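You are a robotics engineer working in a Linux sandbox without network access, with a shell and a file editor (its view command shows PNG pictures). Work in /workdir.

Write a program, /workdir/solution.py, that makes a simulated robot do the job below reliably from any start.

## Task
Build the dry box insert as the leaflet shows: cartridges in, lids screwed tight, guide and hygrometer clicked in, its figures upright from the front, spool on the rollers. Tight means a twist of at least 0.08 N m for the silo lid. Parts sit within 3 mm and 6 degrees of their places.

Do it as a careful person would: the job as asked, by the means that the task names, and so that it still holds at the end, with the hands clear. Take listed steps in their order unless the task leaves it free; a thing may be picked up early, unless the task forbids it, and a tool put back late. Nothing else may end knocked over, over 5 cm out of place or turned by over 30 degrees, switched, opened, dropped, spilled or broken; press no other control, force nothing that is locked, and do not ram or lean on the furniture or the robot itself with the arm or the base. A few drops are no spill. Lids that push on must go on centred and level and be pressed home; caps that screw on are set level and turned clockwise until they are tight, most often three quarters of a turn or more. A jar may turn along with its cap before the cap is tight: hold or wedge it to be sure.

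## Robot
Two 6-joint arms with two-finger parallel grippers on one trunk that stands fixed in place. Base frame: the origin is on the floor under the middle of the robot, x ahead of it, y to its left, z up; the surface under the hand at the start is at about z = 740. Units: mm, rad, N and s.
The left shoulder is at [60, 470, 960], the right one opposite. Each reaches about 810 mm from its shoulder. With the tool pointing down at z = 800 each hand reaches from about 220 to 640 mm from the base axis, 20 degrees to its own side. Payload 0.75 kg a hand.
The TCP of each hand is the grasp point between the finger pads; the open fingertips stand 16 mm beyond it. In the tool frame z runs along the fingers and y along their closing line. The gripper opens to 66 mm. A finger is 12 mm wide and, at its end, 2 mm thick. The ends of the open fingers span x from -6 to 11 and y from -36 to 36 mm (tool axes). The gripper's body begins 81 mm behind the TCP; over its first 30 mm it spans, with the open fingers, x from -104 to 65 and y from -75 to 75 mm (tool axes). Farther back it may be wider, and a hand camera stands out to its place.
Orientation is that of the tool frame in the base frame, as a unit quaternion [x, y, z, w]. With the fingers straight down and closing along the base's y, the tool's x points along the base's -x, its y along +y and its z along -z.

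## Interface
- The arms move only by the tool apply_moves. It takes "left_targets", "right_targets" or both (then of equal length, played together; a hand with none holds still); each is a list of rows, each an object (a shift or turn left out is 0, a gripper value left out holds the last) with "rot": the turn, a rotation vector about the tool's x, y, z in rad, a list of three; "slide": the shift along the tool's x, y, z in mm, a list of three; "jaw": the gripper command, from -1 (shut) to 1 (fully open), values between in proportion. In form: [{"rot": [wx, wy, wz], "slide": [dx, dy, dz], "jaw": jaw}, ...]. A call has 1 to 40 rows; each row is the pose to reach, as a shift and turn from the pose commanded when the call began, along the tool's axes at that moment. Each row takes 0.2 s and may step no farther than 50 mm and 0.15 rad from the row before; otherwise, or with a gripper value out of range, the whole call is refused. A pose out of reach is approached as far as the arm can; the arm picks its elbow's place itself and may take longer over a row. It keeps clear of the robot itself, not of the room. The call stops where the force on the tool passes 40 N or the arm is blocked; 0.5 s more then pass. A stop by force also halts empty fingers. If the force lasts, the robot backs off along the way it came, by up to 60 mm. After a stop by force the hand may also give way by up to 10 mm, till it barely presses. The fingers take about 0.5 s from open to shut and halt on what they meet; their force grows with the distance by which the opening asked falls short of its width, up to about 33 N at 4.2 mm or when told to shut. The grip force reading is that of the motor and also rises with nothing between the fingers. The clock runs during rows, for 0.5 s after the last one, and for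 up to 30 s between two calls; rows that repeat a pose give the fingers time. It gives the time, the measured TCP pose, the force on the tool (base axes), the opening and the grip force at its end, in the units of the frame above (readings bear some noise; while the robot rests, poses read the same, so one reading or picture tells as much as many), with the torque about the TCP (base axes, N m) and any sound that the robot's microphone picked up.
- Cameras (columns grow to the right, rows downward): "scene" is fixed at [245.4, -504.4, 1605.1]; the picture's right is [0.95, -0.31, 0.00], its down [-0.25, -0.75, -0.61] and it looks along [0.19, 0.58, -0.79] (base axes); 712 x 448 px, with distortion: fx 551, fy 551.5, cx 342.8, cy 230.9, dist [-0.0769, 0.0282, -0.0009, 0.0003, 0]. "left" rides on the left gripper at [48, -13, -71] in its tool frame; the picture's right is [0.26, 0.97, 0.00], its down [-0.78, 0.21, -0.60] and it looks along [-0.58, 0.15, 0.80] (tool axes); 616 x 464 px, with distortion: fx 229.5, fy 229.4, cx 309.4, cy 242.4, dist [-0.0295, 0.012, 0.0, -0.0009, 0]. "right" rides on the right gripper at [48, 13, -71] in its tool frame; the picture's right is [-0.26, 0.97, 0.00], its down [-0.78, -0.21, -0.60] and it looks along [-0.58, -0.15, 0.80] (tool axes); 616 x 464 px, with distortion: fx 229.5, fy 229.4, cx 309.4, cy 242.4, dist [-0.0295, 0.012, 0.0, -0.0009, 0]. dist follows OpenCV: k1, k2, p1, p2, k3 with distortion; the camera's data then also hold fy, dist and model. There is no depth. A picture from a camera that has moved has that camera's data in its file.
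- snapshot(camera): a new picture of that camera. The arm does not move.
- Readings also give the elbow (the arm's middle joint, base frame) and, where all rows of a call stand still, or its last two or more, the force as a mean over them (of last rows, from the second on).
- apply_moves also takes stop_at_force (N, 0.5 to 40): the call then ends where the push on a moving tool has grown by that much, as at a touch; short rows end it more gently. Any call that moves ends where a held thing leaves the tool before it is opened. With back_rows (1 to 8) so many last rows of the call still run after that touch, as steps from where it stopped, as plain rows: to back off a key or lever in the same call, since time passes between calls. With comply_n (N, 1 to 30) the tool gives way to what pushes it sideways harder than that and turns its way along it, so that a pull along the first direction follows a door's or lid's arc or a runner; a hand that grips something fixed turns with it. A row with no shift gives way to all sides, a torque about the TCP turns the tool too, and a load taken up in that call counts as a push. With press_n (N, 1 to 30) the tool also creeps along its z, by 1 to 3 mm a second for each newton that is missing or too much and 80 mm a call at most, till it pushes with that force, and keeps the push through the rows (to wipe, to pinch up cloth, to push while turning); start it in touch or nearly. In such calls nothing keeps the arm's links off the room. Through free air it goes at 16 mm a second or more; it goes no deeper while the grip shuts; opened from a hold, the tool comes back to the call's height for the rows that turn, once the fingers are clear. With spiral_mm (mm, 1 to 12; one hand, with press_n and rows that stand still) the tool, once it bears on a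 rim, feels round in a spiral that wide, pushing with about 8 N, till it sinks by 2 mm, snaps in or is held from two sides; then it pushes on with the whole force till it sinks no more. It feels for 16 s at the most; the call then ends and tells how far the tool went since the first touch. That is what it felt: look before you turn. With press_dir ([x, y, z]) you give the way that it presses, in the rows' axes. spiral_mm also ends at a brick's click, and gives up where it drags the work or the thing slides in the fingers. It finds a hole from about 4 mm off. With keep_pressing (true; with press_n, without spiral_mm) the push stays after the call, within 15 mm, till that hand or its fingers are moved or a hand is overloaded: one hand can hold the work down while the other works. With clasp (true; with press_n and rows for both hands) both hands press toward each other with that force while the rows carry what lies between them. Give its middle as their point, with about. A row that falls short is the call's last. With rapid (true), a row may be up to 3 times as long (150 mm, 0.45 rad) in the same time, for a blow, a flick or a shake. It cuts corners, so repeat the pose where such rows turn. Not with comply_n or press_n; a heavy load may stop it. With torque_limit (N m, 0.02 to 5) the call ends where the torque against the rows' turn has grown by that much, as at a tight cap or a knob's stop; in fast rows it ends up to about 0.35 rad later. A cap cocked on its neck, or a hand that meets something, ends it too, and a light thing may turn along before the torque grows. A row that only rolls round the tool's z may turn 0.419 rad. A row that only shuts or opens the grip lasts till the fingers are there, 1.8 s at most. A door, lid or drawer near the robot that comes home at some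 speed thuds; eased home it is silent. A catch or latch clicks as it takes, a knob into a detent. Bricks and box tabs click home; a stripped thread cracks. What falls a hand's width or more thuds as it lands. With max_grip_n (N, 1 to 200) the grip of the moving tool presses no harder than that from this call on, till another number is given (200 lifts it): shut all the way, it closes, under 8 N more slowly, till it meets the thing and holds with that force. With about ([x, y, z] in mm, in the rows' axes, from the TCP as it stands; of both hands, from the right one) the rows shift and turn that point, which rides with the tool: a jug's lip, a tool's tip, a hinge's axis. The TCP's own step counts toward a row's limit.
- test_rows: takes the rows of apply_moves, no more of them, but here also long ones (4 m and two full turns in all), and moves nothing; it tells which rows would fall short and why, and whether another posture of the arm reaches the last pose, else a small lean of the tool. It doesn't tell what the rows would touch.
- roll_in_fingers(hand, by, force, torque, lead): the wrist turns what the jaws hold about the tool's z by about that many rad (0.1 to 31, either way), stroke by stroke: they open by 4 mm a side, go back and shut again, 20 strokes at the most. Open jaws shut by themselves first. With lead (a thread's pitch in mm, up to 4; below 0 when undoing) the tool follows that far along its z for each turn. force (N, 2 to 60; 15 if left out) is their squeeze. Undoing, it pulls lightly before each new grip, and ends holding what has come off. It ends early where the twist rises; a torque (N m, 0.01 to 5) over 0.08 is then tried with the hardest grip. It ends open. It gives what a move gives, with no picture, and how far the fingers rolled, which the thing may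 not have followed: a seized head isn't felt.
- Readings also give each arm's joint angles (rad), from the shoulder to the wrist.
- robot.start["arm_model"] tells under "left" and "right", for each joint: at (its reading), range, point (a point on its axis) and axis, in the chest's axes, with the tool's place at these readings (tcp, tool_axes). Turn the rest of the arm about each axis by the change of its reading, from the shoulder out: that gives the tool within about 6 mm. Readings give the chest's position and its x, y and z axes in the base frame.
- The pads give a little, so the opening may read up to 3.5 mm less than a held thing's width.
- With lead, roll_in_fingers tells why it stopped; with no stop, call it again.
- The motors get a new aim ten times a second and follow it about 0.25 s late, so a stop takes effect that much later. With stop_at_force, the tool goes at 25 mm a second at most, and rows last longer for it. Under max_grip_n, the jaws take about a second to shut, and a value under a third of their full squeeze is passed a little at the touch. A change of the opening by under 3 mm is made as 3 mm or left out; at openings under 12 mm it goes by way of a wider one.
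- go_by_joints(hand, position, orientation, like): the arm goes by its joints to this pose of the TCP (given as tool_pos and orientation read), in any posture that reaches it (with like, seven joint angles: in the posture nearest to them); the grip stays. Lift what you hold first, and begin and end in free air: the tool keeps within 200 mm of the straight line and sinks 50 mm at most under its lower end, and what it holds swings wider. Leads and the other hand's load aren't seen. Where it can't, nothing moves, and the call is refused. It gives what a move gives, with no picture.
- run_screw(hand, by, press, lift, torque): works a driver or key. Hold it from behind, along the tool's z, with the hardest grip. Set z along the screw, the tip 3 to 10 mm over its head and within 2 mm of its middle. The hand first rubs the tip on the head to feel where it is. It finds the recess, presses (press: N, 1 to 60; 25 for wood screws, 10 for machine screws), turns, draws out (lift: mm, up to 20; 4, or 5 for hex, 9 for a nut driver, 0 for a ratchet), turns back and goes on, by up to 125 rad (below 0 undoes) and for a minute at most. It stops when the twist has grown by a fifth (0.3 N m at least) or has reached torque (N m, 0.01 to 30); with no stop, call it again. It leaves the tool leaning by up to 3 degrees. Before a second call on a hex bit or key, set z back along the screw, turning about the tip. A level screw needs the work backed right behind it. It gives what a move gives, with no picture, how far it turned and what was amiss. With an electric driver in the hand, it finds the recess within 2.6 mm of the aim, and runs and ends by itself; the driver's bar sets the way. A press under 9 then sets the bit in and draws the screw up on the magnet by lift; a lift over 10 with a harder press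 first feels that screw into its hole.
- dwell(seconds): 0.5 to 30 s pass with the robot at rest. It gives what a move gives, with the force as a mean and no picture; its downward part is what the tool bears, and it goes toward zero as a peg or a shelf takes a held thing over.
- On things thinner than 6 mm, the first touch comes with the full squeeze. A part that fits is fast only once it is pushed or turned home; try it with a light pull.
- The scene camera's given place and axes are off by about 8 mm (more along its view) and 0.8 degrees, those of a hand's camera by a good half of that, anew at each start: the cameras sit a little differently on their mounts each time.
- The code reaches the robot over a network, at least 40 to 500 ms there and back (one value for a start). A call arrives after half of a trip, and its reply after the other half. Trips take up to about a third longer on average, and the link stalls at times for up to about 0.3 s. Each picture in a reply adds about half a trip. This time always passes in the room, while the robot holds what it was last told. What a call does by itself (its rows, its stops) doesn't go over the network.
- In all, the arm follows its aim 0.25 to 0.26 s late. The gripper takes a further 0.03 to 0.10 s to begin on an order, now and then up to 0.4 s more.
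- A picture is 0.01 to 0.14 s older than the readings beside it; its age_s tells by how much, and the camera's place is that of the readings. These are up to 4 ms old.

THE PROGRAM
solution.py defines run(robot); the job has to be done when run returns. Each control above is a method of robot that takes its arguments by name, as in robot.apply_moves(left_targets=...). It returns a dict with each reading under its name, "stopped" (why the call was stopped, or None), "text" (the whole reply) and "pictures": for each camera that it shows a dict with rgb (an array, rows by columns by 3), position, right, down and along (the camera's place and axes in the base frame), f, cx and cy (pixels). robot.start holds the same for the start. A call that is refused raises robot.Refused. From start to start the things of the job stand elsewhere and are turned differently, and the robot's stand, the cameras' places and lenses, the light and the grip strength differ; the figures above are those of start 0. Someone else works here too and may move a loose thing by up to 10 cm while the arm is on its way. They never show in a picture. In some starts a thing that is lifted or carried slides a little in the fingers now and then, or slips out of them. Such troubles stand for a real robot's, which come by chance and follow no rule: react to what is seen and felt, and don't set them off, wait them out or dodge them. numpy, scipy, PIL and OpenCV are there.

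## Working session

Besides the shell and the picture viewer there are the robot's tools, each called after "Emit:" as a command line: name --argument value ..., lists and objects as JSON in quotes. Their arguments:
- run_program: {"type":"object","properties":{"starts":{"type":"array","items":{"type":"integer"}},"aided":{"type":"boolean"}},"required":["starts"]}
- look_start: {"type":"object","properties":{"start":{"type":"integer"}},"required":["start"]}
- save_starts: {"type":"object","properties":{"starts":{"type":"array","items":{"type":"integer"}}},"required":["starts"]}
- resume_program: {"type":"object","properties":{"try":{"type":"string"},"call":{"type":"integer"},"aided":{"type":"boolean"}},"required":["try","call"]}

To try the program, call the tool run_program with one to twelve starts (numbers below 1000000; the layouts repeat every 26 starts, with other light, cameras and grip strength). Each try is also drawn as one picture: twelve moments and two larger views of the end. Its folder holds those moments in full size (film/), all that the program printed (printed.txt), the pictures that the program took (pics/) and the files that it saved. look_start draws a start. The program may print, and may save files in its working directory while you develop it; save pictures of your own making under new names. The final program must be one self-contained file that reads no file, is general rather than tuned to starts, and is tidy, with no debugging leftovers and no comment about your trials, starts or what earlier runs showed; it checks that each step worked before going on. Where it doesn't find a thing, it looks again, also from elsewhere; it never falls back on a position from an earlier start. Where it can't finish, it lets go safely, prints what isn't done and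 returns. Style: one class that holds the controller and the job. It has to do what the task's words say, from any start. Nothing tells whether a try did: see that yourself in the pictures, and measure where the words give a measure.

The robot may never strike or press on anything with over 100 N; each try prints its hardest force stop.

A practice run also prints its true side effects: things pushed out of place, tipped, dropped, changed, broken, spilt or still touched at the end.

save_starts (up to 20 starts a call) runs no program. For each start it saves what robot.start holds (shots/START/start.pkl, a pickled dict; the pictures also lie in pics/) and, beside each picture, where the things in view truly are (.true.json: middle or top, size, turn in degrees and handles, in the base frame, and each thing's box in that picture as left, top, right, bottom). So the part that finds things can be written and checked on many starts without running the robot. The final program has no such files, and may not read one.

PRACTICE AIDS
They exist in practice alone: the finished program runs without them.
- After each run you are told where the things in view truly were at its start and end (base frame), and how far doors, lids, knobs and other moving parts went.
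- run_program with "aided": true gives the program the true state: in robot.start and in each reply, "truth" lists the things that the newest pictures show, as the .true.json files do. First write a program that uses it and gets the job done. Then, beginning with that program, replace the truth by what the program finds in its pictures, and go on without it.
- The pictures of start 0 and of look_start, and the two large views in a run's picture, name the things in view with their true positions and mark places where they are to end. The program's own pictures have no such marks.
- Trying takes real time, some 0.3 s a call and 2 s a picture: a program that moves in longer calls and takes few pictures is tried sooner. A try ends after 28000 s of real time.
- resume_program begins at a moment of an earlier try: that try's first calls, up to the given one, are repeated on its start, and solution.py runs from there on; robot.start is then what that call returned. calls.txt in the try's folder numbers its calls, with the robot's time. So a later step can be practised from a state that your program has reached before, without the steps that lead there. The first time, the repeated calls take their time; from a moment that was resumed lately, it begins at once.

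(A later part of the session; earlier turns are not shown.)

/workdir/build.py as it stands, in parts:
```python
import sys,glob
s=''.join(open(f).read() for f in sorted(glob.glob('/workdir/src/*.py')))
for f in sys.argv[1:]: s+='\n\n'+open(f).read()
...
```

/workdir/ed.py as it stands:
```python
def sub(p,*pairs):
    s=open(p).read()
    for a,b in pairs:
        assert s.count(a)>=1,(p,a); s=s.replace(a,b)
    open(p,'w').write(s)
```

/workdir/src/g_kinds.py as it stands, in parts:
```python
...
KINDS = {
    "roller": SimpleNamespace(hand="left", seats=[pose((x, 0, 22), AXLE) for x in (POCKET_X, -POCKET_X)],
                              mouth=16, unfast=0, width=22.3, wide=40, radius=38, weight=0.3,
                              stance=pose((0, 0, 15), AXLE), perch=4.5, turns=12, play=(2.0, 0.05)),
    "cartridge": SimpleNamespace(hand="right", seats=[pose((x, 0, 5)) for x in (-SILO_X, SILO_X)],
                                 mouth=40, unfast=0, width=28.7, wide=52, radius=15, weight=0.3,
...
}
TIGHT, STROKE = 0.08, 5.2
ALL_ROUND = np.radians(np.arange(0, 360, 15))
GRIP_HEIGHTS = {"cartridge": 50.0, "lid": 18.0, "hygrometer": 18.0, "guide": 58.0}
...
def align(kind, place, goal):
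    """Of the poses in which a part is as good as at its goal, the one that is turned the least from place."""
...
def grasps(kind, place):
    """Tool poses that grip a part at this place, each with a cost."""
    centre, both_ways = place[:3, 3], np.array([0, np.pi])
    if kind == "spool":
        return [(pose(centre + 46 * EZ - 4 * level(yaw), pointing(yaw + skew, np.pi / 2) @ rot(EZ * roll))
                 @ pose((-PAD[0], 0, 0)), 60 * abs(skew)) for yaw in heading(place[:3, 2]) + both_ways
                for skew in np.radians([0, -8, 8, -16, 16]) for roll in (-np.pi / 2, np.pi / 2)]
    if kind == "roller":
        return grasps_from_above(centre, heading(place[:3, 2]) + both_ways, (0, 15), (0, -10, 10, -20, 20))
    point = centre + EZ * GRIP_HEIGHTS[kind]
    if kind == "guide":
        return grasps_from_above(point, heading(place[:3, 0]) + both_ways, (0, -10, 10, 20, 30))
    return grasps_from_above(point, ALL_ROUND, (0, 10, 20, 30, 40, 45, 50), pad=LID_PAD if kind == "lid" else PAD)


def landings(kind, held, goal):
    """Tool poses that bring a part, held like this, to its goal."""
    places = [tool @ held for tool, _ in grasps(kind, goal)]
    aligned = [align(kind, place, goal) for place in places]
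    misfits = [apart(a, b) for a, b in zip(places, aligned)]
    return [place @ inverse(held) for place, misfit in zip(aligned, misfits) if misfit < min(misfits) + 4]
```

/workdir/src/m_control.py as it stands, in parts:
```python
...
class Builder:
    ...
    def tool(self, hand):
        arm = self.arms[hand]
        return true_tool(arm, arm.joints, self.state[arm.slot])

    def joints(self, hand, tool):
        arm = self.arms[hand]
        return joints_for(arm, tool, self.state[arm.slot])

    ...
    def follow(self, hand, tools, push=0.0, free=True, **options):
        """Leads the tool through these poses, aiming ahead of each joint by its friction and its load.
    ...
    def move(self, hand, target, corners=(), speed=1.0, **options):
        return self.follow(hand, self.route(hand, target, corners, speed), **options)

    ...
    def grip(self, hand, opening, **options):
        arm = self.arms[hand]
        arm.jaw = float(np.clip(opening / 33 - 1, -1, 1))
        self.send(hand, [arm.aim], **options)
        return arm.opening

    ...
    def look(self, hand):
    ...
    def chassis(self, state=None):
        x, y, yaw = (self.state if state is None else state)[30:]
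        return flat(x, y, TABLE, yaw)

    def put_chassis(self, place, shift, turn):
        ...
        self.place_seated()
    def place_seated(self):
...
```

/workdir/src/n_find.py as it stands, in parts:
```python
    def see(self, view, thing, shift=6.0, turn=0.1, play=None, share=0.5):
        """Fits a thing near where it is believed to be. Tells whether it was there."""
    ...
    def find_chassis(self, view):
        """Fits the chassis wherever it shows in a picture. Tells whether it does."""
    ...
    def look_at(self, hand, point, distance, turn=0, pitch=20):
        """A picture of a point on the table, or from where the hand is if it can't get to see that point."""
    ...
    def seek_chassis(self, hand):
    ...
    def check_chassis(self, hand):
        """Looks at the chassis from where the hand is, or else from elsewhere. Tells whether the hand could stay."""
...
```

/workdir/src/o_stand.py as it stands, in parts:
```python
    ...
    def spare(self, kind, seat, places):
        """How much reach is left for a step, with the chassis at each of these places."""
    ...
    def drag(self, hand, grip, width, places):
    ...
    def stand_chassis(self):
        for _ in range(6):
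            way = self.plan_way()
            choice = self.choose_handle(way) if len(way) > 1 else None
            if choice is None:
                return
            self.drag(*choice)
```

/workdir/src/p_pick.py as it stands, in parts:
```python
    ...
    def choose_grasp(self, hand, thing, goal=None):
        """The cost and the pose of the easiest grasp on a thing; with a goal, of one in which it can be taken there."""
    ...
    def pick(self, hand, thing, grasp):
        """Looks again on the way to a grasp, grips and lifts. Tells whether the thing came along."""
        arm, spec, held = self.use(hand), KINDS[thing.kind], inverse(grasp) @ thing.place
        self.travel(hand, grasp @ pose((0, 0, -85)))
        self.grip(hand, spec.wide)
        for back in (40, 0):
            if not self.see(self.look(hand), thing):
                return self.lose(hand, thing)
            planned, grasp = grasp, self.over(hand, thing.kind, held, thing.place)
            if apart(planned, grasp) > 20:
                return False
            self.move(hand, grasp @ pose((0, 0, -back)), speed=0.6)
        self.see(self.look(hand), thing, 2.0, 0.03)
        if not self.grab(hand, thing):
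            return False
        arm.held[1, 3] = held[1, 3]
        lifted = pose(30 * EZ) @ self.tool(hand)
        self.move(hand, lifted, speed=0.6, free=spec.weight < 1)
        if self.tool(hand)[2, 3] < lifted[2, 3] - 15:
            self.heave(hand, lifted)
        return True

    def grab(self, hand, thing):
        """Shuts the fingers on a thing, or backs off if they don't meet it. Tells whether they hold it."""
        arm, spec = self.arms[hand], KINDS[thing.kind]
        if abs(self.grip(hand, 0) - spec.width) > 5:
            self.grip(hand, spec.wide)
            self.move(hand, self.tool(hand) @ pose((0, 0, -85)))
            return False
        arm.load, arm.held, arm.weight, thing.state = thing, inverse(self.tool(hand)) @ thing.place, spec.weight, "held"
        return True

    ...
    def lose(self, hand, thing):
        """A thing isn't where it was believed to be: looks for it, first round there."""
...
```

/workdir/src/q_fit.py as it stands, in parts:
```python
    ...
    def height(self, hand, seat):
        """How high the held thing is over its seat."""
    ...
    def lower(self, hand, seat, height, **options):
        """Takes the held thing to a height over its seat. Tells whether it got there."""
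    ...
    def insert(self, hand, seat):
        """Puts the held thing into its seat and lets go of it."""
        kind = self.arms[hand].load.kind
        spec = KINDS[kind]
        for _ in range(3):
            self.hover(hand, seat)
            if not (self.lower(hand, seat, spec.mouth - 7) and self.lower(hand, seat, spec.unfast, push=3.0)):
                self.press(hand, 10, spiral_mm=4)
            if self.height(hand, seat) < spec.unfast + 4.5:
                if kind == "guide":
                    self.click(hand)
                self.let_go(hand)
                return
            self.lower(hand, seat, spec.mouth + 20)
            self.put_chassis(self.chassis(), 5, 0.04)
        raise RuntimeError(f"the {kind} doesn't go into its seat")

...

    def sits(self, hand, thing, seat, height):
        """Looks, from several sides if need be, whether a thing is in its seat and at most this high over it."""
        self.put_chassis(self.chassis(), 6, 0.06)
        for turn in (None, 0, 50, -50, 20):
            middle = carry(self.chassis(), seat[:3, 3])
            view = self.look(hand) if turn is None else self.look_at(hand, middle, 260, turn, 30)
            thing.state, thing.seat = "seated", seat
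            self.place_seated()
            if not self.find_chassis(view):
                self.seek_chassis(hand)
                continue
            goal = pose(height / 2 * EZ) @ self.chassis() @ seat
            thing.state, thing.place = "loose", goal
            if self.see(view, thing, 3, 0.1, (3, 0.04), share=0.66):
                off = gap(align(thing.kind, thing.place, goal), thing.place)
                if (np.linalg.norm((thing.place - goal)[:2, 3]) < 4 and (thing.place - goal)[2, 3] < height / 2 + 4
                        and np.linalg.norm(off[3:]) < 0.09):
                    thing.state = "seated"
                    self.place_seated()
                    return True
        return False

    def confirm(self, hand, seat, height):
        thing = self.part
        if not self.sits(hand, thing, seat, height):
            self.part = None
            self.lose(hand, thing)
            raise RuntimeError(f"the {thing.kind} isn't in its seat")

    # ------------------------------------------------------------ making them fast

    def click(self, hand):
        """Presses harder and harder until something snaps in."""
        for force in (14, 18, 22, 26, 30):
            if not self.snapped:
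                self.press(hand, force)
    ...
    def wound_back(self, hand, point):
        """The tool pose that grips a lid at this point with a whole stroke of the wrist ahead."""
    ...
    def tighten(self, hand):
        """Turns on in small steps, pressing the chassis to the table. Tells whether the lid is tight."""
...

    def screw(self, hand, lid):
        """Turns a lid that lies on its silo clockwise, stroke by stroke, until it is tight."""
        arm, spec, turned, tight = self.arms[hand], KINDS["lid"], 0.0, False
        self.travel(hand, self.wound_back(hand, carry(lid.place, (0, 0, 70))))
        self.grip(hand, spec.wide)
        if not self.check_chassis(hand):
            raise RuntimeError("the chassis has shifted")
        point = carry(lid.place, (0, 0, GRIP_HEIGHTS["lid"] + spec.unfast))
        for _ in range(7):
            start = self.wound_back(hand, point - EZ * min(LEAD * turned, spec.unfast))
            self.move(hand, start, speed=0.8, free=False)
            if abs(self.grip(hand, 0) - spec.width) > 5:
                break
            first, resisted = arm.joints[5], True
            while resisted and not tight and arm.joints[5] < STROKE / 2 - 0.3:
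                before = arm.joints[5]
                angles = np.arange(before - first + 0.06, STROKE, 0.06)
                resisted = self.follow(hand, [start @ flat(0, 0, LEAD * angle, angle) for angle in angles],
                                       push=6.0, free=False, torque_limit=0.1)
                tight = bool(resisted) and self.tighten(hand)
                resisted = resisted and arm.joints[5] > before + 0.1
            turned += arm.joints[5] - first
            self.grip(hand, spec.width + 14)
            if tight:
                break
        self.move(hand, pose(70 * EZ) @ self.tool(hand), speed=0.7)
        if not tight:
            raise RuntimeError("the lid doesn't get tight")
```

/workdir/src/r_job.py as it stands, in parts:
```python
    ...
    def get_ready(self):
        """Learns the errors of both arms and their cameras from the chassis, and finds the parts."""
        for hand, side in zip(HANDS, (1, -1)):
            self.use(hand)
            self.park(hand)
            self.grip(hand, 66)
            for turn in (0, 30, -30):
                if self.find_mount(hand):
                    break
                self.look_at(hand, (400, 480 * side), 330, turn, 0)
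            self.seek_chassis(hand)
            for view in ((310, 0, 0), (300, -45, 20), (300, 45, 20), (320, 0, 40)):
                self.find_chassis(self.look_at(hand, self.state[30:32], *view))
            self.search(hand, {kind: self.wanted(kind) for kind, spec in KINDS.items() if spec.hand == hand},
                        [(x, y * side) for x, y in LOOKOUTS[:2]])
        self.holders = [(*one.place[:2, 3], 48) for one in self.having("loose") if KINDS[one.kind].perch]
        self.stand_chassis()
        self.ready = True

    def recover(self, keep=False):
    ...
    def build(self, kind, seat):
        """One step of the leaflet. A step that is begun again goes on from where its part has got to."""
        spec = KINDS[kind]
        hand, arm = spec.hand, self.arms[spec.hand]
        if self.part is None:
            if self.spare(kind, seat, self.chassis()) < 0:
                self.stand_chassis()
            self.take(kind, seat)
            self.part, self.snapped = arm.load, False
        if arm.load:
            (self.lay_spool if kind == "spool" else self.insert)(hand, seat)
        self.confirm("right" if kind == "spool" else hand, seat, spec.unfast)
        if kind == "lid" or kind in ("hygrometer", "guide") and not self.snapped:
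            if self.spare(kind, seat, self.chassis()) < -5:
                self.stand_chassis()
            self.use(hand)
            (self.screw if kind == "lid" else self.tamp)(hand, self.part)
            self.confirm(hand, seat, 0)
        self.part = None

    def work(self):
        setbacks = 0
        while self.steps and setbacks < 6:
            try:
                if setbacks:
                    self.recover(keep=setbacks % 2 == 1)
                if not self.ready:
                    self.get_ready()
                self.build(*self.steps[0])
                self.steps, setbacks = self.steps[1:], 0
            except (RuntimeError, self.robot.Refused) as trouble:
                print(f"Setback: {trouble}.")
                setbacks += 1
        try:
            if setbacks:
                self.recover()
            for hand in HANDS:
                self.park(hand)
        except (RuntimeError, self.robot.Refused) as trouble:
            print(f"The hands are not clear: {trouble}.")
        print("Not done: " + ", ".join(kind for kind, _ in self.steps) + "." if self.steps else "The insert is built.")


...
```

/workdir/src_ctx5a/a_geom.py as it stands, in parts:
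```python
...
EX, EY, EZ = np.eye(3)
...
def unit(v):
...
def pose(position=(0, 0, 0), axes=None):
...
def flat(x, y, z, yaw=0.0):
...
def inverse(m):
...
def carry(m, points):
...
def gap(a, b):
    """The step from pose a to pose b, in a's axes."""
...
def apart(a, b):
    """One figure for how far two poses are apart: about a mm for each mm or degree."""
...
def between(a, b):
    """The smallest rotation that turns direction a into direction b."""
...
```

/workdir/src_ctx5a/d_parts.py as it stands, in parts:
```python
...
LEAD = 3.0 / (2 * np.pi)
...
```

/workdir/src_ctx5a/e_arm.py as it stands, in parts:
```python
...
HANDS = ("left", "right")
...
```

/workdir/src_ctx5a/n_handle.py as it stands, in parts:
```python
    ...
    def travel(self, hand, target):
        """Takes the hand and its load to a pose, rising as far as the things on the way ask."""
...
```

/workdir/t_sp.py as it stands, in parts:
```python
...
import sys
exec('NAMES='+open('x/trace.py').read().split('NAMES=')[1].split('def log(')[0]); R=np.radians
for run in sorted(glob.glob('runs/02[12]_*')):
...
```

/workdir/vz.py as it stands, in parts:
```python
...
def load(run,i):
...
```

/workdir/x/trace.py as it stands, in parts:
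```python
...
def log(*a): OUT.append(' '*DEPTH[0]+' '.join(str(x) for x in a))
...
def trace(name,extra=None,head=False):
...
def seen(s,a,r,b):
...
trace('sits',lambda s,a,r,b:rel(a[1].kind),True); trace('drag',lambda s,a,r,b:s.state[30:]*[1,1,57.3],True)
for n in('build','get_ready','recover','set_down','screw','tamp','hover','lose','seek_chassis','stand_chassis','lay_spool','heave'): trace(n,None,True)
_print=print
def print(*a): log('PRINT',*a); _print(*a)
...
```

View /workdir/v/a.png

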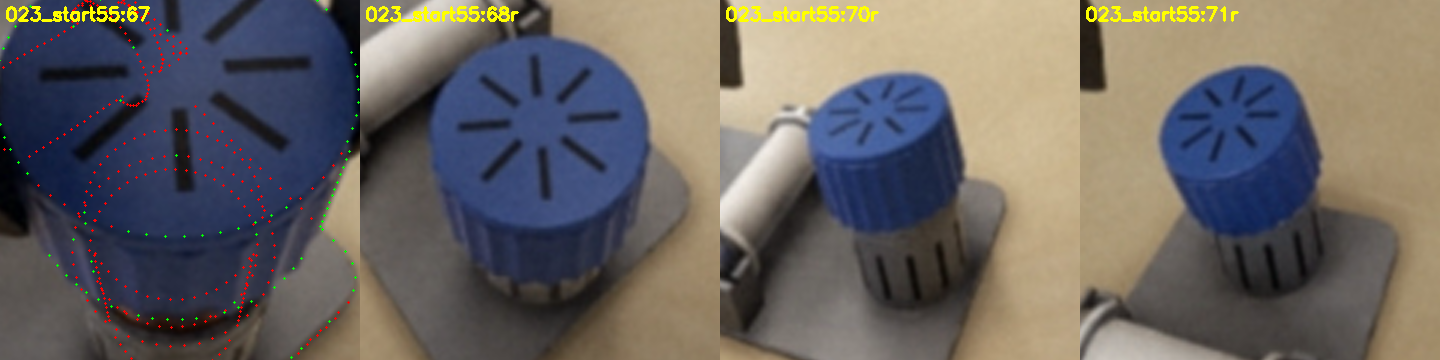

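```bash
cd /workdir && for d in runs/02[23]_*; do awk -v d=${d##*start} '/SCREW/{printf "\n%s ",d} /torque grew/{printf "row%s ",$5} /twist/{t=t sprintf("%d ",$4*100)} /^ *tighten/{printf "(%s) %s %s | ",t,$3,$5; t=""} /SCREW/{s=1} s&&/see_chassis.*True/{n++; if(n%2==0) printf "%s", substr($0,index($0,"[ ")?index($0,"/")+4:index($0,"/")+4)} /BUILD/{s=0;n=0}' $d/trace.txt; done | cut -c1-150 | head -60; python3 ts.py 023 4 | grep -v "^==" | cut -c1-110 | grep -v -E "lid (tighten|PRINT|SET_DOWN)" | head -40
```

```text
39 row33 (-7 11 37 ) True 1.68 |  [-0.3 -1.8  0.1]
39 row33 (2 20 40 ) True 1.66 |  [-0.6 -0.5 -0.2]
40 row30 (-10 6 11 15 22 13 16 14 18 26 ) True 1.67 |  [ 0.8 -8.3 -1.1]
40 row30 (-15 -1 18 16 13 16 16 13 21 36 ) True 1.67 |  [-0.1 -0.4 -0.2]
41 row12 (0 2 2 0 3 2 1 6 3 3 -1 0 0 ) False -1.77 | row33 (1 10 36 ) True 1.68 |  [-2.1  1.3 -1.2]
41 row3 (1 2 -1 -1 3 4 7 0 0 0 6 5 3 ) False -2.31 | row3 (1 1 1 6 4 1 6 3 5 4 3 2 2 ) False -1.94 | row29 (-9 10 18 15 17 13 14 21 14 15 16 16 32 ) T
43 row34 (0 20 35 ) True 1.68 |  [-0.8 -1.4  0.6]
43 row21 (-7 4 2 1 0 2 6 1 4 4 4 -1 5 ) False -1.17 | row35 (1 21 32 ) True 1.79 |  [  6.8  17.7 -10.3]
44 row5 (-2 2 3 1 1 5 6 6 -1 3 1 0 1 ) False -2.15 | row31 (-5 8 16 15 14 24 ) True 1.66 |  [-0.9  0.3 -0.4]
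44 row30 (-19 8 15 9 15 18 18 19 14 12 28 ) True 1.70 |  [ 0.4 -1.2 -0.9]
45 row30 (-14 2 19 17 14 20 20 17 15 22 17 17 21 ) True 1.76 |  [ 1.3 -7.4 -2.1]
45 row33 (-7 12 23 32 ) True 1.69 |  [-1.7 -0.1 -2.6]
46 row32 (1 -4 8 7 0 0 -1 1 0 3 0 8 6 ) False -0.53 | row34 (-15 4 14 24 23 41 ) True 1.76 |  [-0.  -7.8 -6.3]
46 row29 (-14 5 11 14 13 16 16 14 21 19 21 18 31 ) True 1.70 |  [-0.7 -0.1 -0.5]
47 row33 (6 16 37 ) True 1.65 |  [-1.2 -1.7  0.6]
47 row29 (1 3 3 0 5 7 1 0 -1 7 3 3 2 ) False -0.70 | row40 (-12 13 19 25 ) True 1.68 |  [ 0.1  2.  -3.1]
48 row32 (-9 11 23 44 ) True 1.67 |  [ 0.1 -4.2 -1.1]
48 row2 (-1 3 11 5 -1 2 2 10 3 -3 3 7 4 ) False -2.35 | row34 (6 1 10 7 6 11 13 10 4 7 9 -1 3 ) False -0.37 | row36 (-10 10 27 ) True 1.69 |  [-1.3  4
49 row30 (-20 1 16 23 15 21 15 18 13 17 22 40 ) True 1.69 |  [ 0.5 -3.  -1.2]
49 row32 (-16 -2 18 16 21 21 33 ) True 1.70 |  [-1.   1.8 -1.8]
50 row33 (-16 3 18 37 ) True 1.68 |  [-0.3 -4.  -1.5]
50 row32 (3 12 37 ) True 1.66 |  [-2.5 -3.6 -1.5]
51 row35 (-15 -5 12 28 ) True 1.79 |  [ 0.  -1.3  0.5]
51 row31 (-16 6 14 15 13 19 17 18 21 26 ) True 1.71 |  [-0.6 -2.3 -1.5]
43 row16 (-6 0 3 4 4 1 6 ) False -1.62 | row17 (-18 -3 16 28 ) True 1.71 |  [-0.5 -3.6 -0.5]
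43 row34 (-11 -1 17 18 22 38 ) True 1.73 |  [-1.2  5.4 -4.3]
52 row14 (3 0 2 -2 2 1 2 ) False -1.74 | row33 (-13 5 17 26 ) True 1.66 |  [-0.3 -3.8 -2.7]
52 row33 (0 18 30 ) True 1.69 |  [-0.1 -1.5 -0.6]
53 row38 (-1 0 -1 -2 3 0 2 ) False -0.27 | row29 (-11 4 8 8 13 11 14 12 13 15 17 14 10 12 13 14 20 37 ) True 1.67 |  [-0.6 -3.   0.4]
53 row21 (-1 4 0 1 -1 5 4 ) False -1.27 | row4 (-7 -1 2 9 2 3 -3 ) False -1.02 | row7 (-12 4 15 30 ) True 1.73 |  [-1.2  4.  -4.8]
55 row12 (-7 2 1 4 1 6 4 ) False -1.83 | row31 (-17 6 18 19 17 17 28 ) True 1.69 |  [-1.6  1.7 -1.1]
56 row40 (0 5 3 2 4 2 2 ) False -0.14 | row12 (-18 5 16 31 ) True -2.02 |  [ 0.  -0.1 -0. ]
57 row34 (-14 9 14 24 ) True 1.72 |  [ -0.1 -11.6  -4. ]
57 row29 (-14 7 12 10 13 16 13 15 17 19 15 15 18 34 ) True 1.69 |  [-0.2 -0.9 -1. ]
58 row29 (-5 6 11 15 14 14 19 12 17 17 20 23 16 30 ) True 1.72 |  [ 0.3 -6.1 -2.3]
58 row34 (-10 14 26 ) True 1.76 |  [-1.2 -3.1 -1.7]
59 row29 (-16 5 17 12 12 16 14 15 17 13 19 18 26 ) True 1.65 |  [ 0.4 -0.6  0.1]
59 row32 (-15 1 12 17 15 13 13 27 ) True 1.73 |  [ 0.2 -0.  -1.1]
60 row30 (-11 -4 16 17 15 16 18 15 16 20 35 ) True 1.64 |  [-0.1 -3.3  1.3]
60 row34 (-17 1 14 -7 6 18 28 ) True 1.79 |  [-1.9 -0.3 -2.6]
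61 row4 (-7 15 28 ) True 2.37 |  [-0.5 -2.9 -0.1]
61 row32 (-2 2 5 4 0 -4 4 ) False -0.63 | row34 (-12 -4 16 20 22 35 ) True 1.78 |  [ 7.6  7.8 -5.8]
62 row34 (-16 2 12 16 25 ) True 1.75 |  [ 1.7 -5.6 -2.9]
62 row15 (-3 0 5 -1 6 5 1 ) False -1.63 | row17 (-13 5 17 22 28 ) True 1.71 |  [-1.4  4.4 -3.3]
63 row3 (-1 0 4 2 6 3 5 ) False -2.42 | row4 (-5 1 1 1 0 2 5 ) False -2.19 | row3 (-2 7 6 4 2 3 4 ) False -2.05 | row3 (-5 1 2 3 3 5 4 ) False -1.90 |
   lid see v46 lid@[ 492. -314. 740.] -> False 0.07/8 TRUTH [530.0, -301.0, 754.0] tilt 0
   lid LOSE right lid@[ 492. -314. 740.] #132 t273
   lid lose -> False
   lid pick -> False open 66.0 pitch 0
   guid lower left [-146. 0. 5.] 5 -> False [ 1.5 -1.5 12. ] F[-2. 6. 12.]
   guid SAID the left tool went since the first touch: [-1.7, 0.5, -3.0]
   cart lower right [99. 0. 5.] 33 -> False [ 1.3 0. 38.2] F[ 0. 2. 11.]
   cart SAID the right tool went since the first touch: [0.7, 1.0, -36.9] | stopped in row 6 (right hand): it 
   cart press right 10 -> None [100. 1. 5.] F[-1. -1. 5.]
   cart lower right [-99. 0. 5.] 33 -> False [ 0.5 1.5 38.6] F[-1. -0. 12.]
   cart SAID the right tool went since the first touch: [-0.1, -0.8, -38.1] | stopped in row 6 (right hand): i
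   cart press right 10 -> None [-100. 1. 5.] F[-0. 0. 6.]
   lid see v49 lid@[ 636. -330. 739.] -> False 0.00/0 TRUTH [626.0, -424.0, 754.0] tilt 0
   lid see_chassis v52 -> False 0.06/21 [0. 0. 0.]
   lid see_chassis v52 [ 97. -62. 215.] -> False 0.62/254 [0. 0. 0.]
   hygr lower right [ 0. -68. 5.] 1 -> False [1.2 0.9 5.8] F[ 2. -2. 14.]
   hygr SAID the right tool went since the first touch: [-6.6, 7.5, -3.7]
   hygr press right 10 -> None [ -9. -66. 7.] F[ 1. -2. 10.]
   guid lower left [-146. 0. 5.] 5 -> False [ 1.4 -0.2 11.1] F[-2. 4. 16.]
   guid press left 10 -> None [-147. -0. 6.] F[-0. 1. 10.]
   spoo DRAG right [ 40. -34. 30.] 32 .. #263 t548
   guid lower left [-146. 0. 5.] 3 -> False [ 1.1 -0.5 8.7] F[ 0. 1. 18.]
   guid press left 10 -> None [-145. 0. 4.] F[ 0. 0. 10.]
   cart see v34 cartridge@[ 405. -233. 741.] -> False 0.03/3 TRUTH [462.0, -261.0, 767.0] tilt 0
   cart LOSE right cartridge@[ 405. -233. 741.] #96 t176
   cart lose -> False
   cart pick -> False open 52.5 pitch 0
   lid see v48 lid@[ 597. -214. 739.] -> False 0.00/0 TRUTH [605.0, -284.0, 754.0] tilt 0
   lid LOSE right lid@[ 597. -214. 739.] #136 t242
   lid lose -> False
   lid pick -> False open 66.0 pitch 10
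   guid lower left [-146. 0. 5.] 5 -> False [-0.2 -2.4 11.3] F[ 0. -0. 17.]
```

```bash
cd /workdir && cat > t_ff.py <<'E'
from t_b import *
X={h:[] for h in HANDS}
for run in sorted(glob.glob('runs/02[23]_*')):
    D=pickle.load(open(run+'/log.pkl','rb')); M=D['moves']
    for a,b in zip(M,M[1:]):
        d=(b['tool']-a['tool'])[:3,3]
        if a['hand']==b['hand'] and b['kw']=={'free':False} and -25<d[2]<-8 and np.hypot(*d[:2])<5 and abs(b['err'][2])<2.6 and b['tool'][2,3]<860 and not a['kw']:
            arm=D['arms'][a['hand']]; r=unit((b['tool'][:3,3]-arm.points[1])*(1,1,0)); t=np.cross(EZ,r); B=np.array([r,t,EZ])
            X[a['hand']].append(np.r_[B@a['err'],B@b['err']])
for h in HANDS:
    x=np.array(X[h]); print(h,len(x),'mean',x.mean(0).round(2),'sd',x.std(0).round(2),'slope',[round(np.polyfit(x[:,k],x[:,k+3],1)[0],2) for k in range(3)],'corr r-z',np.corrcoef(x[:,3],x[:,5])[0,1].round(2))
E
python3 t_ff.py
```

```text
left 55 mean [-0.4   0.01 -0.45 -0.1  -0.11 -0.15] sd [0.83 0.75 1.25 0.76 0.47 1.02] slope [np.float64(-0.07), np.float64(0.03), np.float64(0.11)] corr r-z 0.6
right 98 mean [-0.23 -0.11 -0.33 -0.04 -0.11  0.14] sd [0.79 0.74 1.28 0.54 0.58 0.81] slope [np.float64(0.13), np.float64(0.06), np.float64(0.07)] corr r-z 0.38
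```

```bash
cd /workdir && cat > /tmp/p2.py <<'E'
import sys; sys.path.insert(0,'/workdir')
from ed import sub
import glob
for f in glob.glob('src/*.py')+['x/trace.py']:
    s=open(f).read(); open(f,'w').write(s.replace('.snapped','.joined'))
sub('src/g_kinds.py',
('''    point = centre + EZ * GRIP_HEIGHTS[kind]
''','''    point = carry(place, EZ * GRIP_HEIGHTS[kind])
'''),
('centre + 46 * EZ','centre + HUB * EZ'),('TIGHT, STROKE = 0.08, 5.2','TIGHT, STROKE, HUB = 0.08, 5.2, 46.0'),
('''def landings(''','''def squared(kind, held):
    """How a part lies in the tool's axes once the fingers have shut on it and set it straight between them."""
    (x, y, z), axis = held[:3, 3], held[:3, 2]
    return pose((x, np.sign(y) * HUB * (kind == "spool"), z), between(axis, unit(axis * (1, 0, 1))) @ held[:3, :3])


def landings('''))
sub('src/p_pick.py',
('''        arm.held[1, 3] = held[1, 3]
''',''),
('''        arm.load, arm.held, arm.weight, thing.state = thing, inverse(self.tool(hand)) @ thing.place, spec.weight, "held"
''','''        arm.load, arm.weight, thing.state = thing, spec.weight, "held"
        arm.held = squared(thing.kind, inverse(self.tool(hand)) @ thing.place)
'''))
sub('src/o_stand.py',
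('''            if choice is None:
                return
            self.drag(*choice)
''','''            if choice is None:
                break
            self.drag(*choice)
        self.stood = self.chassis()
'''))
sub('src/m_control.py',('''self.robot, self.ready, self.part, self.joined = robot, False, None, False''',
'''# Where the chassis was last stood, the part of the step in hand, and whether that has taken hold of the chassis.
        self.robot, self.stood, self.part, self.joined = robot, None, None, False'''))
sub('src/q_fit.py',
('''            if not (self.lower(hand, seat, spec.mouth - 7) and self.lower(hand, seat, spec.unfast, push=3.0)):
''','''            if self.lower(hand, seat, spec.mouth - 7):
                self.lower(hand, seat, spec.unfast, push=3.0)
            if self.height(hand, seat) > spec.unfast + (1.7 if kind == "lid" else 4.5):
'''))
s=open('src/q_fit.py').read()
a=s.index('    def sits('); b=s.index('    # ------------------------------------------------------------ making them fast')
s=s[:a]+'''    def sits(self, hand, thing, seat, height):
        """Looks, from several sides if need be, whether a thing is in its seat and at most this high over it.
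        If it isn't, it is known as loose where it was last seen."""
        self.put_chassis(self.chassis(), 6, 0.06)
        sighting = thing.place
        for turn in (None, 0, 50, -50, 20):
            middle = carry(self.chassis(), seat[:3, 3])
            view = self.look(hand) if turn is None else self.look_at(hand, middle, 260, turn, 30)
            thing.state, thing.seat = "seated", seat
            self.place_seated()
            if not self.find_chassis(view):
                self.seek_chassis(hand)
                continue
            goal = pose(height / 2 * EZ) @ self.chassis() @ seat
            thing.state, thing.place = "loose", goal
            if self.see(view, thing, 3, 0.1, (3, 0.04), share=0.66):
                sighting, off = thing.place, (thing.place - goal)[:3, 3]
                askew = np.linalg.norm(gap(align(thing.kind, sighting, goal), sighting)[3:])
                if np.hypot(*off[:2]) < 4 and off[2] < height / 2 + 4 and askew < 0.09:
                    thing.state = "seated"
                    self.place_seated()
                    return True
        thing.state, thing.place = "loose", sighting
        return False

    def take_back(self, hand, seat):
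        """Lifts the step's part off the chassis where it lies askew, or looks for it if it is gone."""
        thing, self.part = self.part, None
        grasp = self.choose_grasp(hand, thing, self.chassis() @ seat)[1]
        if grasp is None:
            self.lose(hand, thing)
        elif self.pick(hand, thing, grasp):
            self.part = thing

'''+s[b:]
a=s.index('    def screw(')
s=s[:a]+'''    def screw(self, hand, lid):
        """Turns a lid that lies on its silo clockwise, stroke by stroke, until it is tight.
        The hand bears down all the while, so that the table keeps the chassis from turning along."""
        arm, spec, turned, limit, stopped = self.arms[hand], KINDS["lid"], 0.0, 0.125, True
        for _ in range(8):
            if stopped:
                self.travel(hand, self.wound_back(hand, carry(lid.place, (0, 0, 70))))
                self.grip(hand, spec.wide)
                if not self.check_chassis(hand):
                    continue
            start = self.wound_back(hand, carry(lid.place, EZ * (GRIP_HEIGHTS["lid"] + max(spec.unfast - LEAD * turned, 0))))
            self.move(hand, start, speed=0.8, free=False)
            if abs(self.grip(hand, 0) - spec.width) > 5:
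                break
            self.joined, first = True, arm.joints[5]
            self.follow(hand, [start] * 2, push=12.0, free=False)
            stroke = [start @ flat(0, 0, LEAD * angle, angle) for angle in np.arange(0.06, STROKE, 0.06)]
            stopped = self.follow(hand, stroke, push=12.0, free=False, torque_limit=limit)
            tight = stopped and self.tighten(hand)
            turned += arm.joints[5] - first
            self.grip(hand, spec.width + 14)
            if stopped:
                self.move(hand, pose(70 * EZ) @ self.tool(hand), speed=0.7)
                limit = min(limit + 0.015, 0.16)
            if tight:
                return
        raise RuntimeError("the lid doesn't get tight")
'''
open('src/q_fit.py','w').write(s)
sub('src/r_job.py',
('''        self.stand_chassis()
        self.ready = True
''','''        self.stand_chassis()
'''),('if not self.ready:','if self.stood is None:'),
('if self.spare(kind, seat, self.chassis()) < 0:','if self.spare(kind, seat, self.chassis()) < 0 or apart(self.stood, self.chassis()) > 35:'),
('''        self.confirm("right" if kind == "spool" else hand, seat, spec.unfast)
''','''        if not self.sits("right" if kind == "spool" else hand, self.part, seat, spec.unfast):
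            if not self.joined:
                self.take_back(hand, seat)
            raise RuntimeError(f"the {kind} isn't in its seat")
'''),
('''            self.confirm(hand, seat, 0)
''','''            if not self.sits(hand, self.part, seat, 0):
                raise RuntimeError(f"the {kind} isn't home")
'''))
E
python3 /tmp/p2.py && sed -i "s/'lay_spool','heave')/'lay_spool','heave','take_back')/" x/trace.py && python3 build.py x/trace.py && cat > t_scr.sh <<'E'
for d in runs/$1*; do awk -v d=${d##*start} '/SCREW/{printf "\n%s ",d; s=1} /torque grew/{printf "row%s ",$5} /twist/{t=t sprintf("%d ",$4*100)} s&&/FAR/{printf "FAR "} /^ *tighten/{$1=$1; printf "(%s) %s %s %s| ",t,$3,$5,substr($0,index($0,"F[")); t=""} s&&/SITS/{s=2} s==2&&/see_chassis/{printf "%s", substr($0,index($0,"/")+4); s=0} /BUILD/{s=0}' $d/trace.txt; done | cut -c1-170; echo
E
```

```text
1856 lines
```

Emit:
run_program --starts '[55,56,63,64,65,66,67,68]' --aided true

```text
start 55: the program ran to its end; ended at 1296 s after 713 calls; force stops 0; side effects: none; picture: runs/024_start55/film.png
truly, at the start (base frame, mm): insert chassis middle [574.0, 7.0, 762.0], turned 169.0 degrees; spool roller middle [500.0, 255.0, 760.0], turned 37.0 degrees; spool roller middle [533.0, 211.0, 760.0], turned 37.0 degrees; desiccant cartridge middle [558.0, -142.0, 767.0], turned -92.0 degrees; desiccant cartridge middle [359.0, -201.0, 767.0], turned -112.0 degrees; sample spool middle [696.0, 249.0, 815.0], turned -69.0 degrees; silo lid middle [601.0, -218.0, 754.0], turned -27.0 degrees; silo lid middle [631.0, -335.0, 754.0], turned -129.0 degrees; hygrometer middle [686.0, -187.0, 750.0], turned -55.0 degrees; filament guide middle [468.0, 296.0, 785.0], turned -53.0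 degrees; roller rest middle [503.0, 250.0, 750.0], turned -53.0 degrees
truly, at the end (base frame, mm): insert chassis middle [346.0, -35.0, 762.0], turned -33.0 degrees; spool roller middle [342.0, 0.0, 762.0], turned -123.0 degrees; spool roller middle [410.0, -43.0, 762.0], turned -123.0 degrees; sample spool middle [327.0, -119.0, 780.0], turned 142.0 degrees; silo lid middle [460.0, -75.0, 790.0], turned -44.0 degrees; silo lid middle [293.0, 32.0, 790.0], turned 127.0 degrees; hygrometer middle [340.0, -79.0, 755.0], turned -31.0 degrees; filament guide middle [253.0, 57.0, 786.0], turned -33.0 degrees; roller rest middle [501.0, 254.0, 750.0], turned -53.0 degrees
Setback: the spool isn't in its seat.
Setback: no spool is to be had.
Setback: no spool is to be had.
Setback: no spool is to be had.
Setback: no spool is to be had.
Setback: no spool is to be had.
Not done: spool.

start 56: the program ran to its end; ended at 582 s after 302 calls; force stops 0; side effects: none; picture: runs/024_start56/film.png
truly, at the start (base frame, mm): insert chassis middle [445.0, 104.0, 762.0], turned -159.0 degrees; spool roller middle [376.0, 341.0, 760.0], turned 31.0 degrees; spool roller middle [405.0, 294.0, 760.0], turned 31.0 degrees; desiccant cartridge middle [582.0, -75.0, 767.0], turned 34.0 degrees; desiccant cartridge middle [468.0, -124.0, 767.0], turned -85.0 degrees; sample spool middle [710.0, 365.0, 815.0], turned -109.0 degrees; silo lid middle [564.0, -137.0, 754.0], turned -90.0 degrees; silo lid middle [467.0, -194.0, 754.0], turned -92.0 degrees; hygrometer middle [635.0, -202.0, 750.0], turned -20.0 degrees; filament guide middle [349.0, 386.0, 785.0], turned -59.0 degrees; roller rest middle [379.0, 336.0, 750.0], turned -59.0 degrees
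truly, at the end (base frame, mm): insert chassis middle [327.0, -12.0, 762.0], turned -45.0 degrees; spool roller middle [331.0, 23.0, 762.0], turned -135.0 degrees; spool roller middle [389.0, -34.0, 762.0], turned -135.0 degrees; sample spool middle [359.0, -6.0, 832.0], turned 135.0 degrees; silo lid middle [430.0, -75.0, 790.0], turned -94.0 degrees; silo lid middle [289.0, 64.0, 790.0], turned 39.0 degrees; hygrometer middle [312.0, -54.0, 755.0], turned -45.0 degrees; filament guide middle [256.0, 97.0, 786.0], turned -45.0 degrees; roller rest middle [379.0, 337.0, 750.0], turned -59.0 degrees
The insert is built.

start 63: the program ran to its end; ended at 675 s after 308 calls; force stops 0; side effects: none; picture: runs/024_start63/film.png
truly, at the start (base frame, mm): insert chassis middle [536.0, 27.0, 762.0], turned -167.0 degrees; spool roller middle [420.0, 265.0, 760.0], turned 13.0 degrees; spool roller middle [432.0, 211.0, 760.0], turned 13.0 degrees; desiccant cartridge middle [477.0, -111.0, 767.0], turned -58.0 degrees; desiccant cartridge middle [372.0, -140.0, 767.0], turned -81.0 degrees; sample spool middle [616.0, 279.0, 815.0], turned -101.0 degrees; silo lid middle [472.0, -202.0, 754.0], turned -95.0 degrees; silo lid middle [528.0, -298.0, 754.0], turned -59.0 degrees; hygrometer middle [698.0, -214.0, 750.0], turned 47.0 degrees; filament guide middle [409.0, 316.0, 785.0], turned -77.0 degrees; roller rest middle [421.0, 259.0, 750.0], turned -77.0 degrees; spool chock middle [616.0, 279.0, 752.0], turned -101.0 degrees
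truly, at the end (base frame, mm): insert chassis middle [350.0, -16.0, 762.0], turned -32.0 degrees; spool roller middle [346.0, 19.0, 762.0], turned -122.0 degrees; spool roller middle [414.0, -24.0, 762.0], turned -122.0 degrees; sample spool middle [380.0, -3.0, 832.0], turned 148.0 degrees; silo lid middle [296.0, 50.0, 790.0], turned 56.0 degrees; silo lid middle [464.0, -55.0, 790.0], turned -132.0 degrees; filament guide middle [256.0, 74.0, 786.0], turned -31.0 degrees; roller rest middle [420.0, 262.0, 750.0], turned -78.0 degrees
The insert is built.

start 64: the program ran to its end; ended at 597 s after 314 calls; force stops 0; side effects: none; picture: runs/024_start64/film.png
truly, at the start (base frame, mm): insert chassis middle [536.0, -56.0, 762.0], turned 176.0 degrees; spool roller middle [400.0, 168.0, 760.0], turned 24.0 degrees; spool roller middle [422.0, 117.0, 760.0], turned 24.0 degrees; desiccant cartridge middle [565.0, -177.0, 767.0], turned -63.0 degrees; desiccant cartridge middle [443.0, -298.0, 767.0], turned 63.0 degrees; sample spool middle [612.0, 237.0, 815.0], turned -53.0 degrees; silo lid middle [539.0, -264.0, 754.0], turned 78.0 degrees; silo lid middle [625.0, -383.0, 754.0], turned -116.0 degrees; hygrometer middle [635.0, -196.0, 750.0], turned -91.0 degrees; filament guide middle [378.0, 215.0, 785.0], turned -66.0 degrees; roller rest middle [402.0, 162.0, 750.0], turned -66.0 degrees; spool chock middle [612.0, 237.0, 752.0], turned -53.0 degrees
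truly, at the end (base frame, mm): insert chassis middle [336.0, -51.0, 762.0], turned -35.0 degrees; spool roller middle [334.0, -16.0, 762.0], turned -125.0 degrees; spool roller middle [399.0, -64.0, 762.0], turned -125.0 degrees; sample spool middle [367.0, -39.0, 832.0], turned 145.0 degrees; silo lid middle [286.0, 17.0, 790.0], turned -148.0 degrees; silo lid middle [447.0, -97.0, 790.0], turned 177.0 degrees; hygrometer middle [327.0, -95.0, 755.0], turned -35.0 degrees; roller rest middle [401.0, 166.0, 750.0], turned -66.0 degrees
The insert is built.

start 65: the program ran to its end; ended at 715 s after 358 calls; force stops 0; side effects: none; picture: runs/024_start65/film.png
truly, at the start (base frame, mm): insert chassis middle [417.0, 109.0, 762.0], turned -166.0 degrees; spool roller middle [460.0, 346.0, 760.0], turned -36.0 degrees; spool roller middle [428.0, 301.0, 760.0], turned -36.0 degrees; desiccant cartridge middle [464.0, -23.0, 767.0], turned 1.0 degrees; desiccant cartridge middle [466.0, -223.0, 767.0], turned -89.0 degrees; sample spool middle [601.0, 322.0, 815.0], turned -91.0 degrees; silo lid middle [634.0, -144.0, 754.0], turned -93.0 degrees; silo lid middle [530.0, -199.0, 754.0], turned -49.0 degrees; hygrometer middle [560.0, -87.0, 750.0], turned -64.0 degrees; filament guide middle [490.0, 388.0, 785.0], turned -126.0 degrees; roller rest middle [456.0, 341.0, 750.0], turned -126.0 degrees; spool chock middle [601.0, 322.0, 752.0], turned -91.0 degrees
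truly, at the end (base frame, mm): insert chassis middle [352.0, -52.0, 762.0], turned -32.0 degrees; spool roller middle [347.0, -18.0, 762.0], turned -122.0 degrees; spool roller middle [416.0, -61.0, 762.0], turned -122.0 degrees; sample spool middle [382.0, -39.0, 832.0], turned 148.0 degrees; silo lid middle [465.0, -92.0, 790.0], turned -105.0 degrees; roller rest middle [457.0, 343.0, 750.0], turned -125.0 degrees; spool chock middle [601.0, 322.0, 752.0], turned -91.0 degrees
Setback: the hygrometer isn't in its seat.
The insert is built.

start 66: the program ran to its end; ended at 574 s after 300 calls; force stops 0; side effects: none; picture: runs/024_start66/film.png
truly, at the start (base frame, mm): insert chassis middle [527.0, 32.0, 762.0], turned 71.0 degrees; spool roller middle [433.0, 326.0, 760.0], turned 21.0 degrees; spool roller middle [453.0, 275.0, 760.0], turned 21.0 degrees; desiccant cartridge middle [382.0, -164.0, 767.0], turned -64.0 degrees; desiccant cartridge middle [442.0, -268.0, 767.0], turned -166.0 degrees; sample spool middle [692.0, 284.0, 815.0], turned -100.0 degrees; silo lid middle [577.0, -197.0, 754.0], turned -92.0 degrees; silo lid middle [536.0, -306.0, 754.0], turned 88.0 degrees; hygrometer middle [698.0, -253.0, 750.0], turned -93.0 degrees; filament guide middle [414.0, 375.0, 785.0], turned -69.0 degrees; roller rest middle [435.0, 321.0, 750.0], turned -69.0 degrees
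truly, at the end (base frame, mm): insert chassis middle [328.0, -24.0, 762.0], turned -38.0 degrees; spool roller middle [328.0, 11.0, 762.0], turned -128.0 degrees; spool roller middle [391.0, -39.0, 762.0], turned -128.0 degrees; sample spool middle [358.0, -15.0, 832.0], turned 142.0 degrees; silo lid middle [437.0, -75.0, 790.0], turned 175.0 degrees; silo lid middle [282.0, 47.0, 790.0], turned -122.0 degrees; hygrometer middle [317.0, -67.0, 755.0], turned -38.0 degrees; filament guide middle [245.0, 76.0, 786.0], turned -38.0 degrees; roller rest middle [434.0, 322.0, 750.0], turned -69.0 degrees
The insert is built.

start 67: the program ran to its end; ended at 586 s after 287 calls; force stops 0; side effects: none; picture: runs/024_start67/film.png
truly, at the start (base frame, mm): insert chassis middle [536.0, -36.0, 762.0], turned 166.0 degrees; spool roller middle [400.0, 296.0, 760.0], turned 3.0 degrees; spool roller middle [409.0, 210.0, 757.0], turned 142.0 degrees; desiccant cartridge middle [435.0, -222.0, 767.0], turned -54.0 degrees; desiccant cartridge middle [494.0, -204.0, 767.0], turned 97.0 degrees; sample spool middle [617.0, 326.0, 815.0], turned -56.0 degrees; silo lid middle [580.0, -198.0, 754.0], turned -87.0 degrees; silo lid middle [553.0, -336.0, 754.0], turned -92.0 degrees; hygrometer middle [679.0, -243.0, 750.0], turned -89.0 degrees; filament guide middle [397.0, 348.0, 785.0], turned -87.0 degrees; roller rest middle [400.0, 291.0, 750.0], turned -87.0 degrees
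truly, at the end (base frame, mm): insert chassis middle [346.0, -36.0, 762.0], turned -38.0 degrees; spool roller middle [345.0, -1.0, 762.0], turned -128.0 degrees; spool roller middle [409.0, -51.0, 762.0], turned 52.0 degrees; sample spool middle [376.0, -27.0, 832.0], turned 143.0 degrees; silo lid middle [455.0, -86.0, 790.0], turned -180.0 degrees; silo lid middle [298.0, 34.0, 790.0], turned 55.0 degrees; hygrometer middle [336.0, -80.0, 755.0], turned -38.0 degrees; filament guide middle [261.0, 63.0, 786.0], turned -37.0 degrees; roller rest middle [399.0, 291.0, 750.0], turned -87.0 degrees; spool chock middle [618.0, 325.0, 752.0], turned -56.0 degrees
The insert is built.

start 68: the program ran to its end; ended at 628 s after 318 calls; force stops 0; side effects: none; picture: runs/024_start68/film.png
truly, at the start (base frame, mm): insert chassis middle [527.0, -140.0, 762.0], turned 180.0 degrees; spool roller middle [350.0, 160.0, 760.0], turned 40.0 degrees; spool roller middle [385.0, 118.0, 760.0], turned 40.0 degrees; desiccant cartridge middle [417.0, -249.0, 767.0], turned -74.0 degrees; desiccant cartridge middle [470.0, -264.0, 767.0], turned -71.0 degrees; sample spool middle [698.0, 121.0, 815.0], turned -118.0 degrees; silo lid middle [547.0, -261.0, 754.0], turned -95.0 degrees; silo lid middle [482.0, -349.0, 754.0], turned -153.0 degrees; hygrometer middle [695.0, -266.0, 750.0], turned -74.0 degrees; filament guide middle [317.0, 200.0, 785.0], turned -50.0 degrees; roller rest middle [354.0, 156.0, 750.0], turned -50.0 degrees
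truly, at the end (base frame, mm): insert chassis middle [343.0, -44.0, 762.0], turned -32.0 degrees; spool roller middle [339.0, -10.0, 762.0], turned 58.0 degrees; spool roller middle [408.0, -53.0, 762.0], turned -122.0 degrees; sample spool middle [373.0, -32.0, 832.0], turned 148.0 degrees; silo lid middle [457.0, -84.0, 790.0], turned -171.0 degrees; silo lid middle [289.0, 21.0, 790.0], turned -3.0 degrees; filament guide middle [250.0, 46.0, 786.0], turned -31.0 degrees; roller rest middle [353.0, 157.0, 750.0], turned -50.0 degrees
The insert is built.
```

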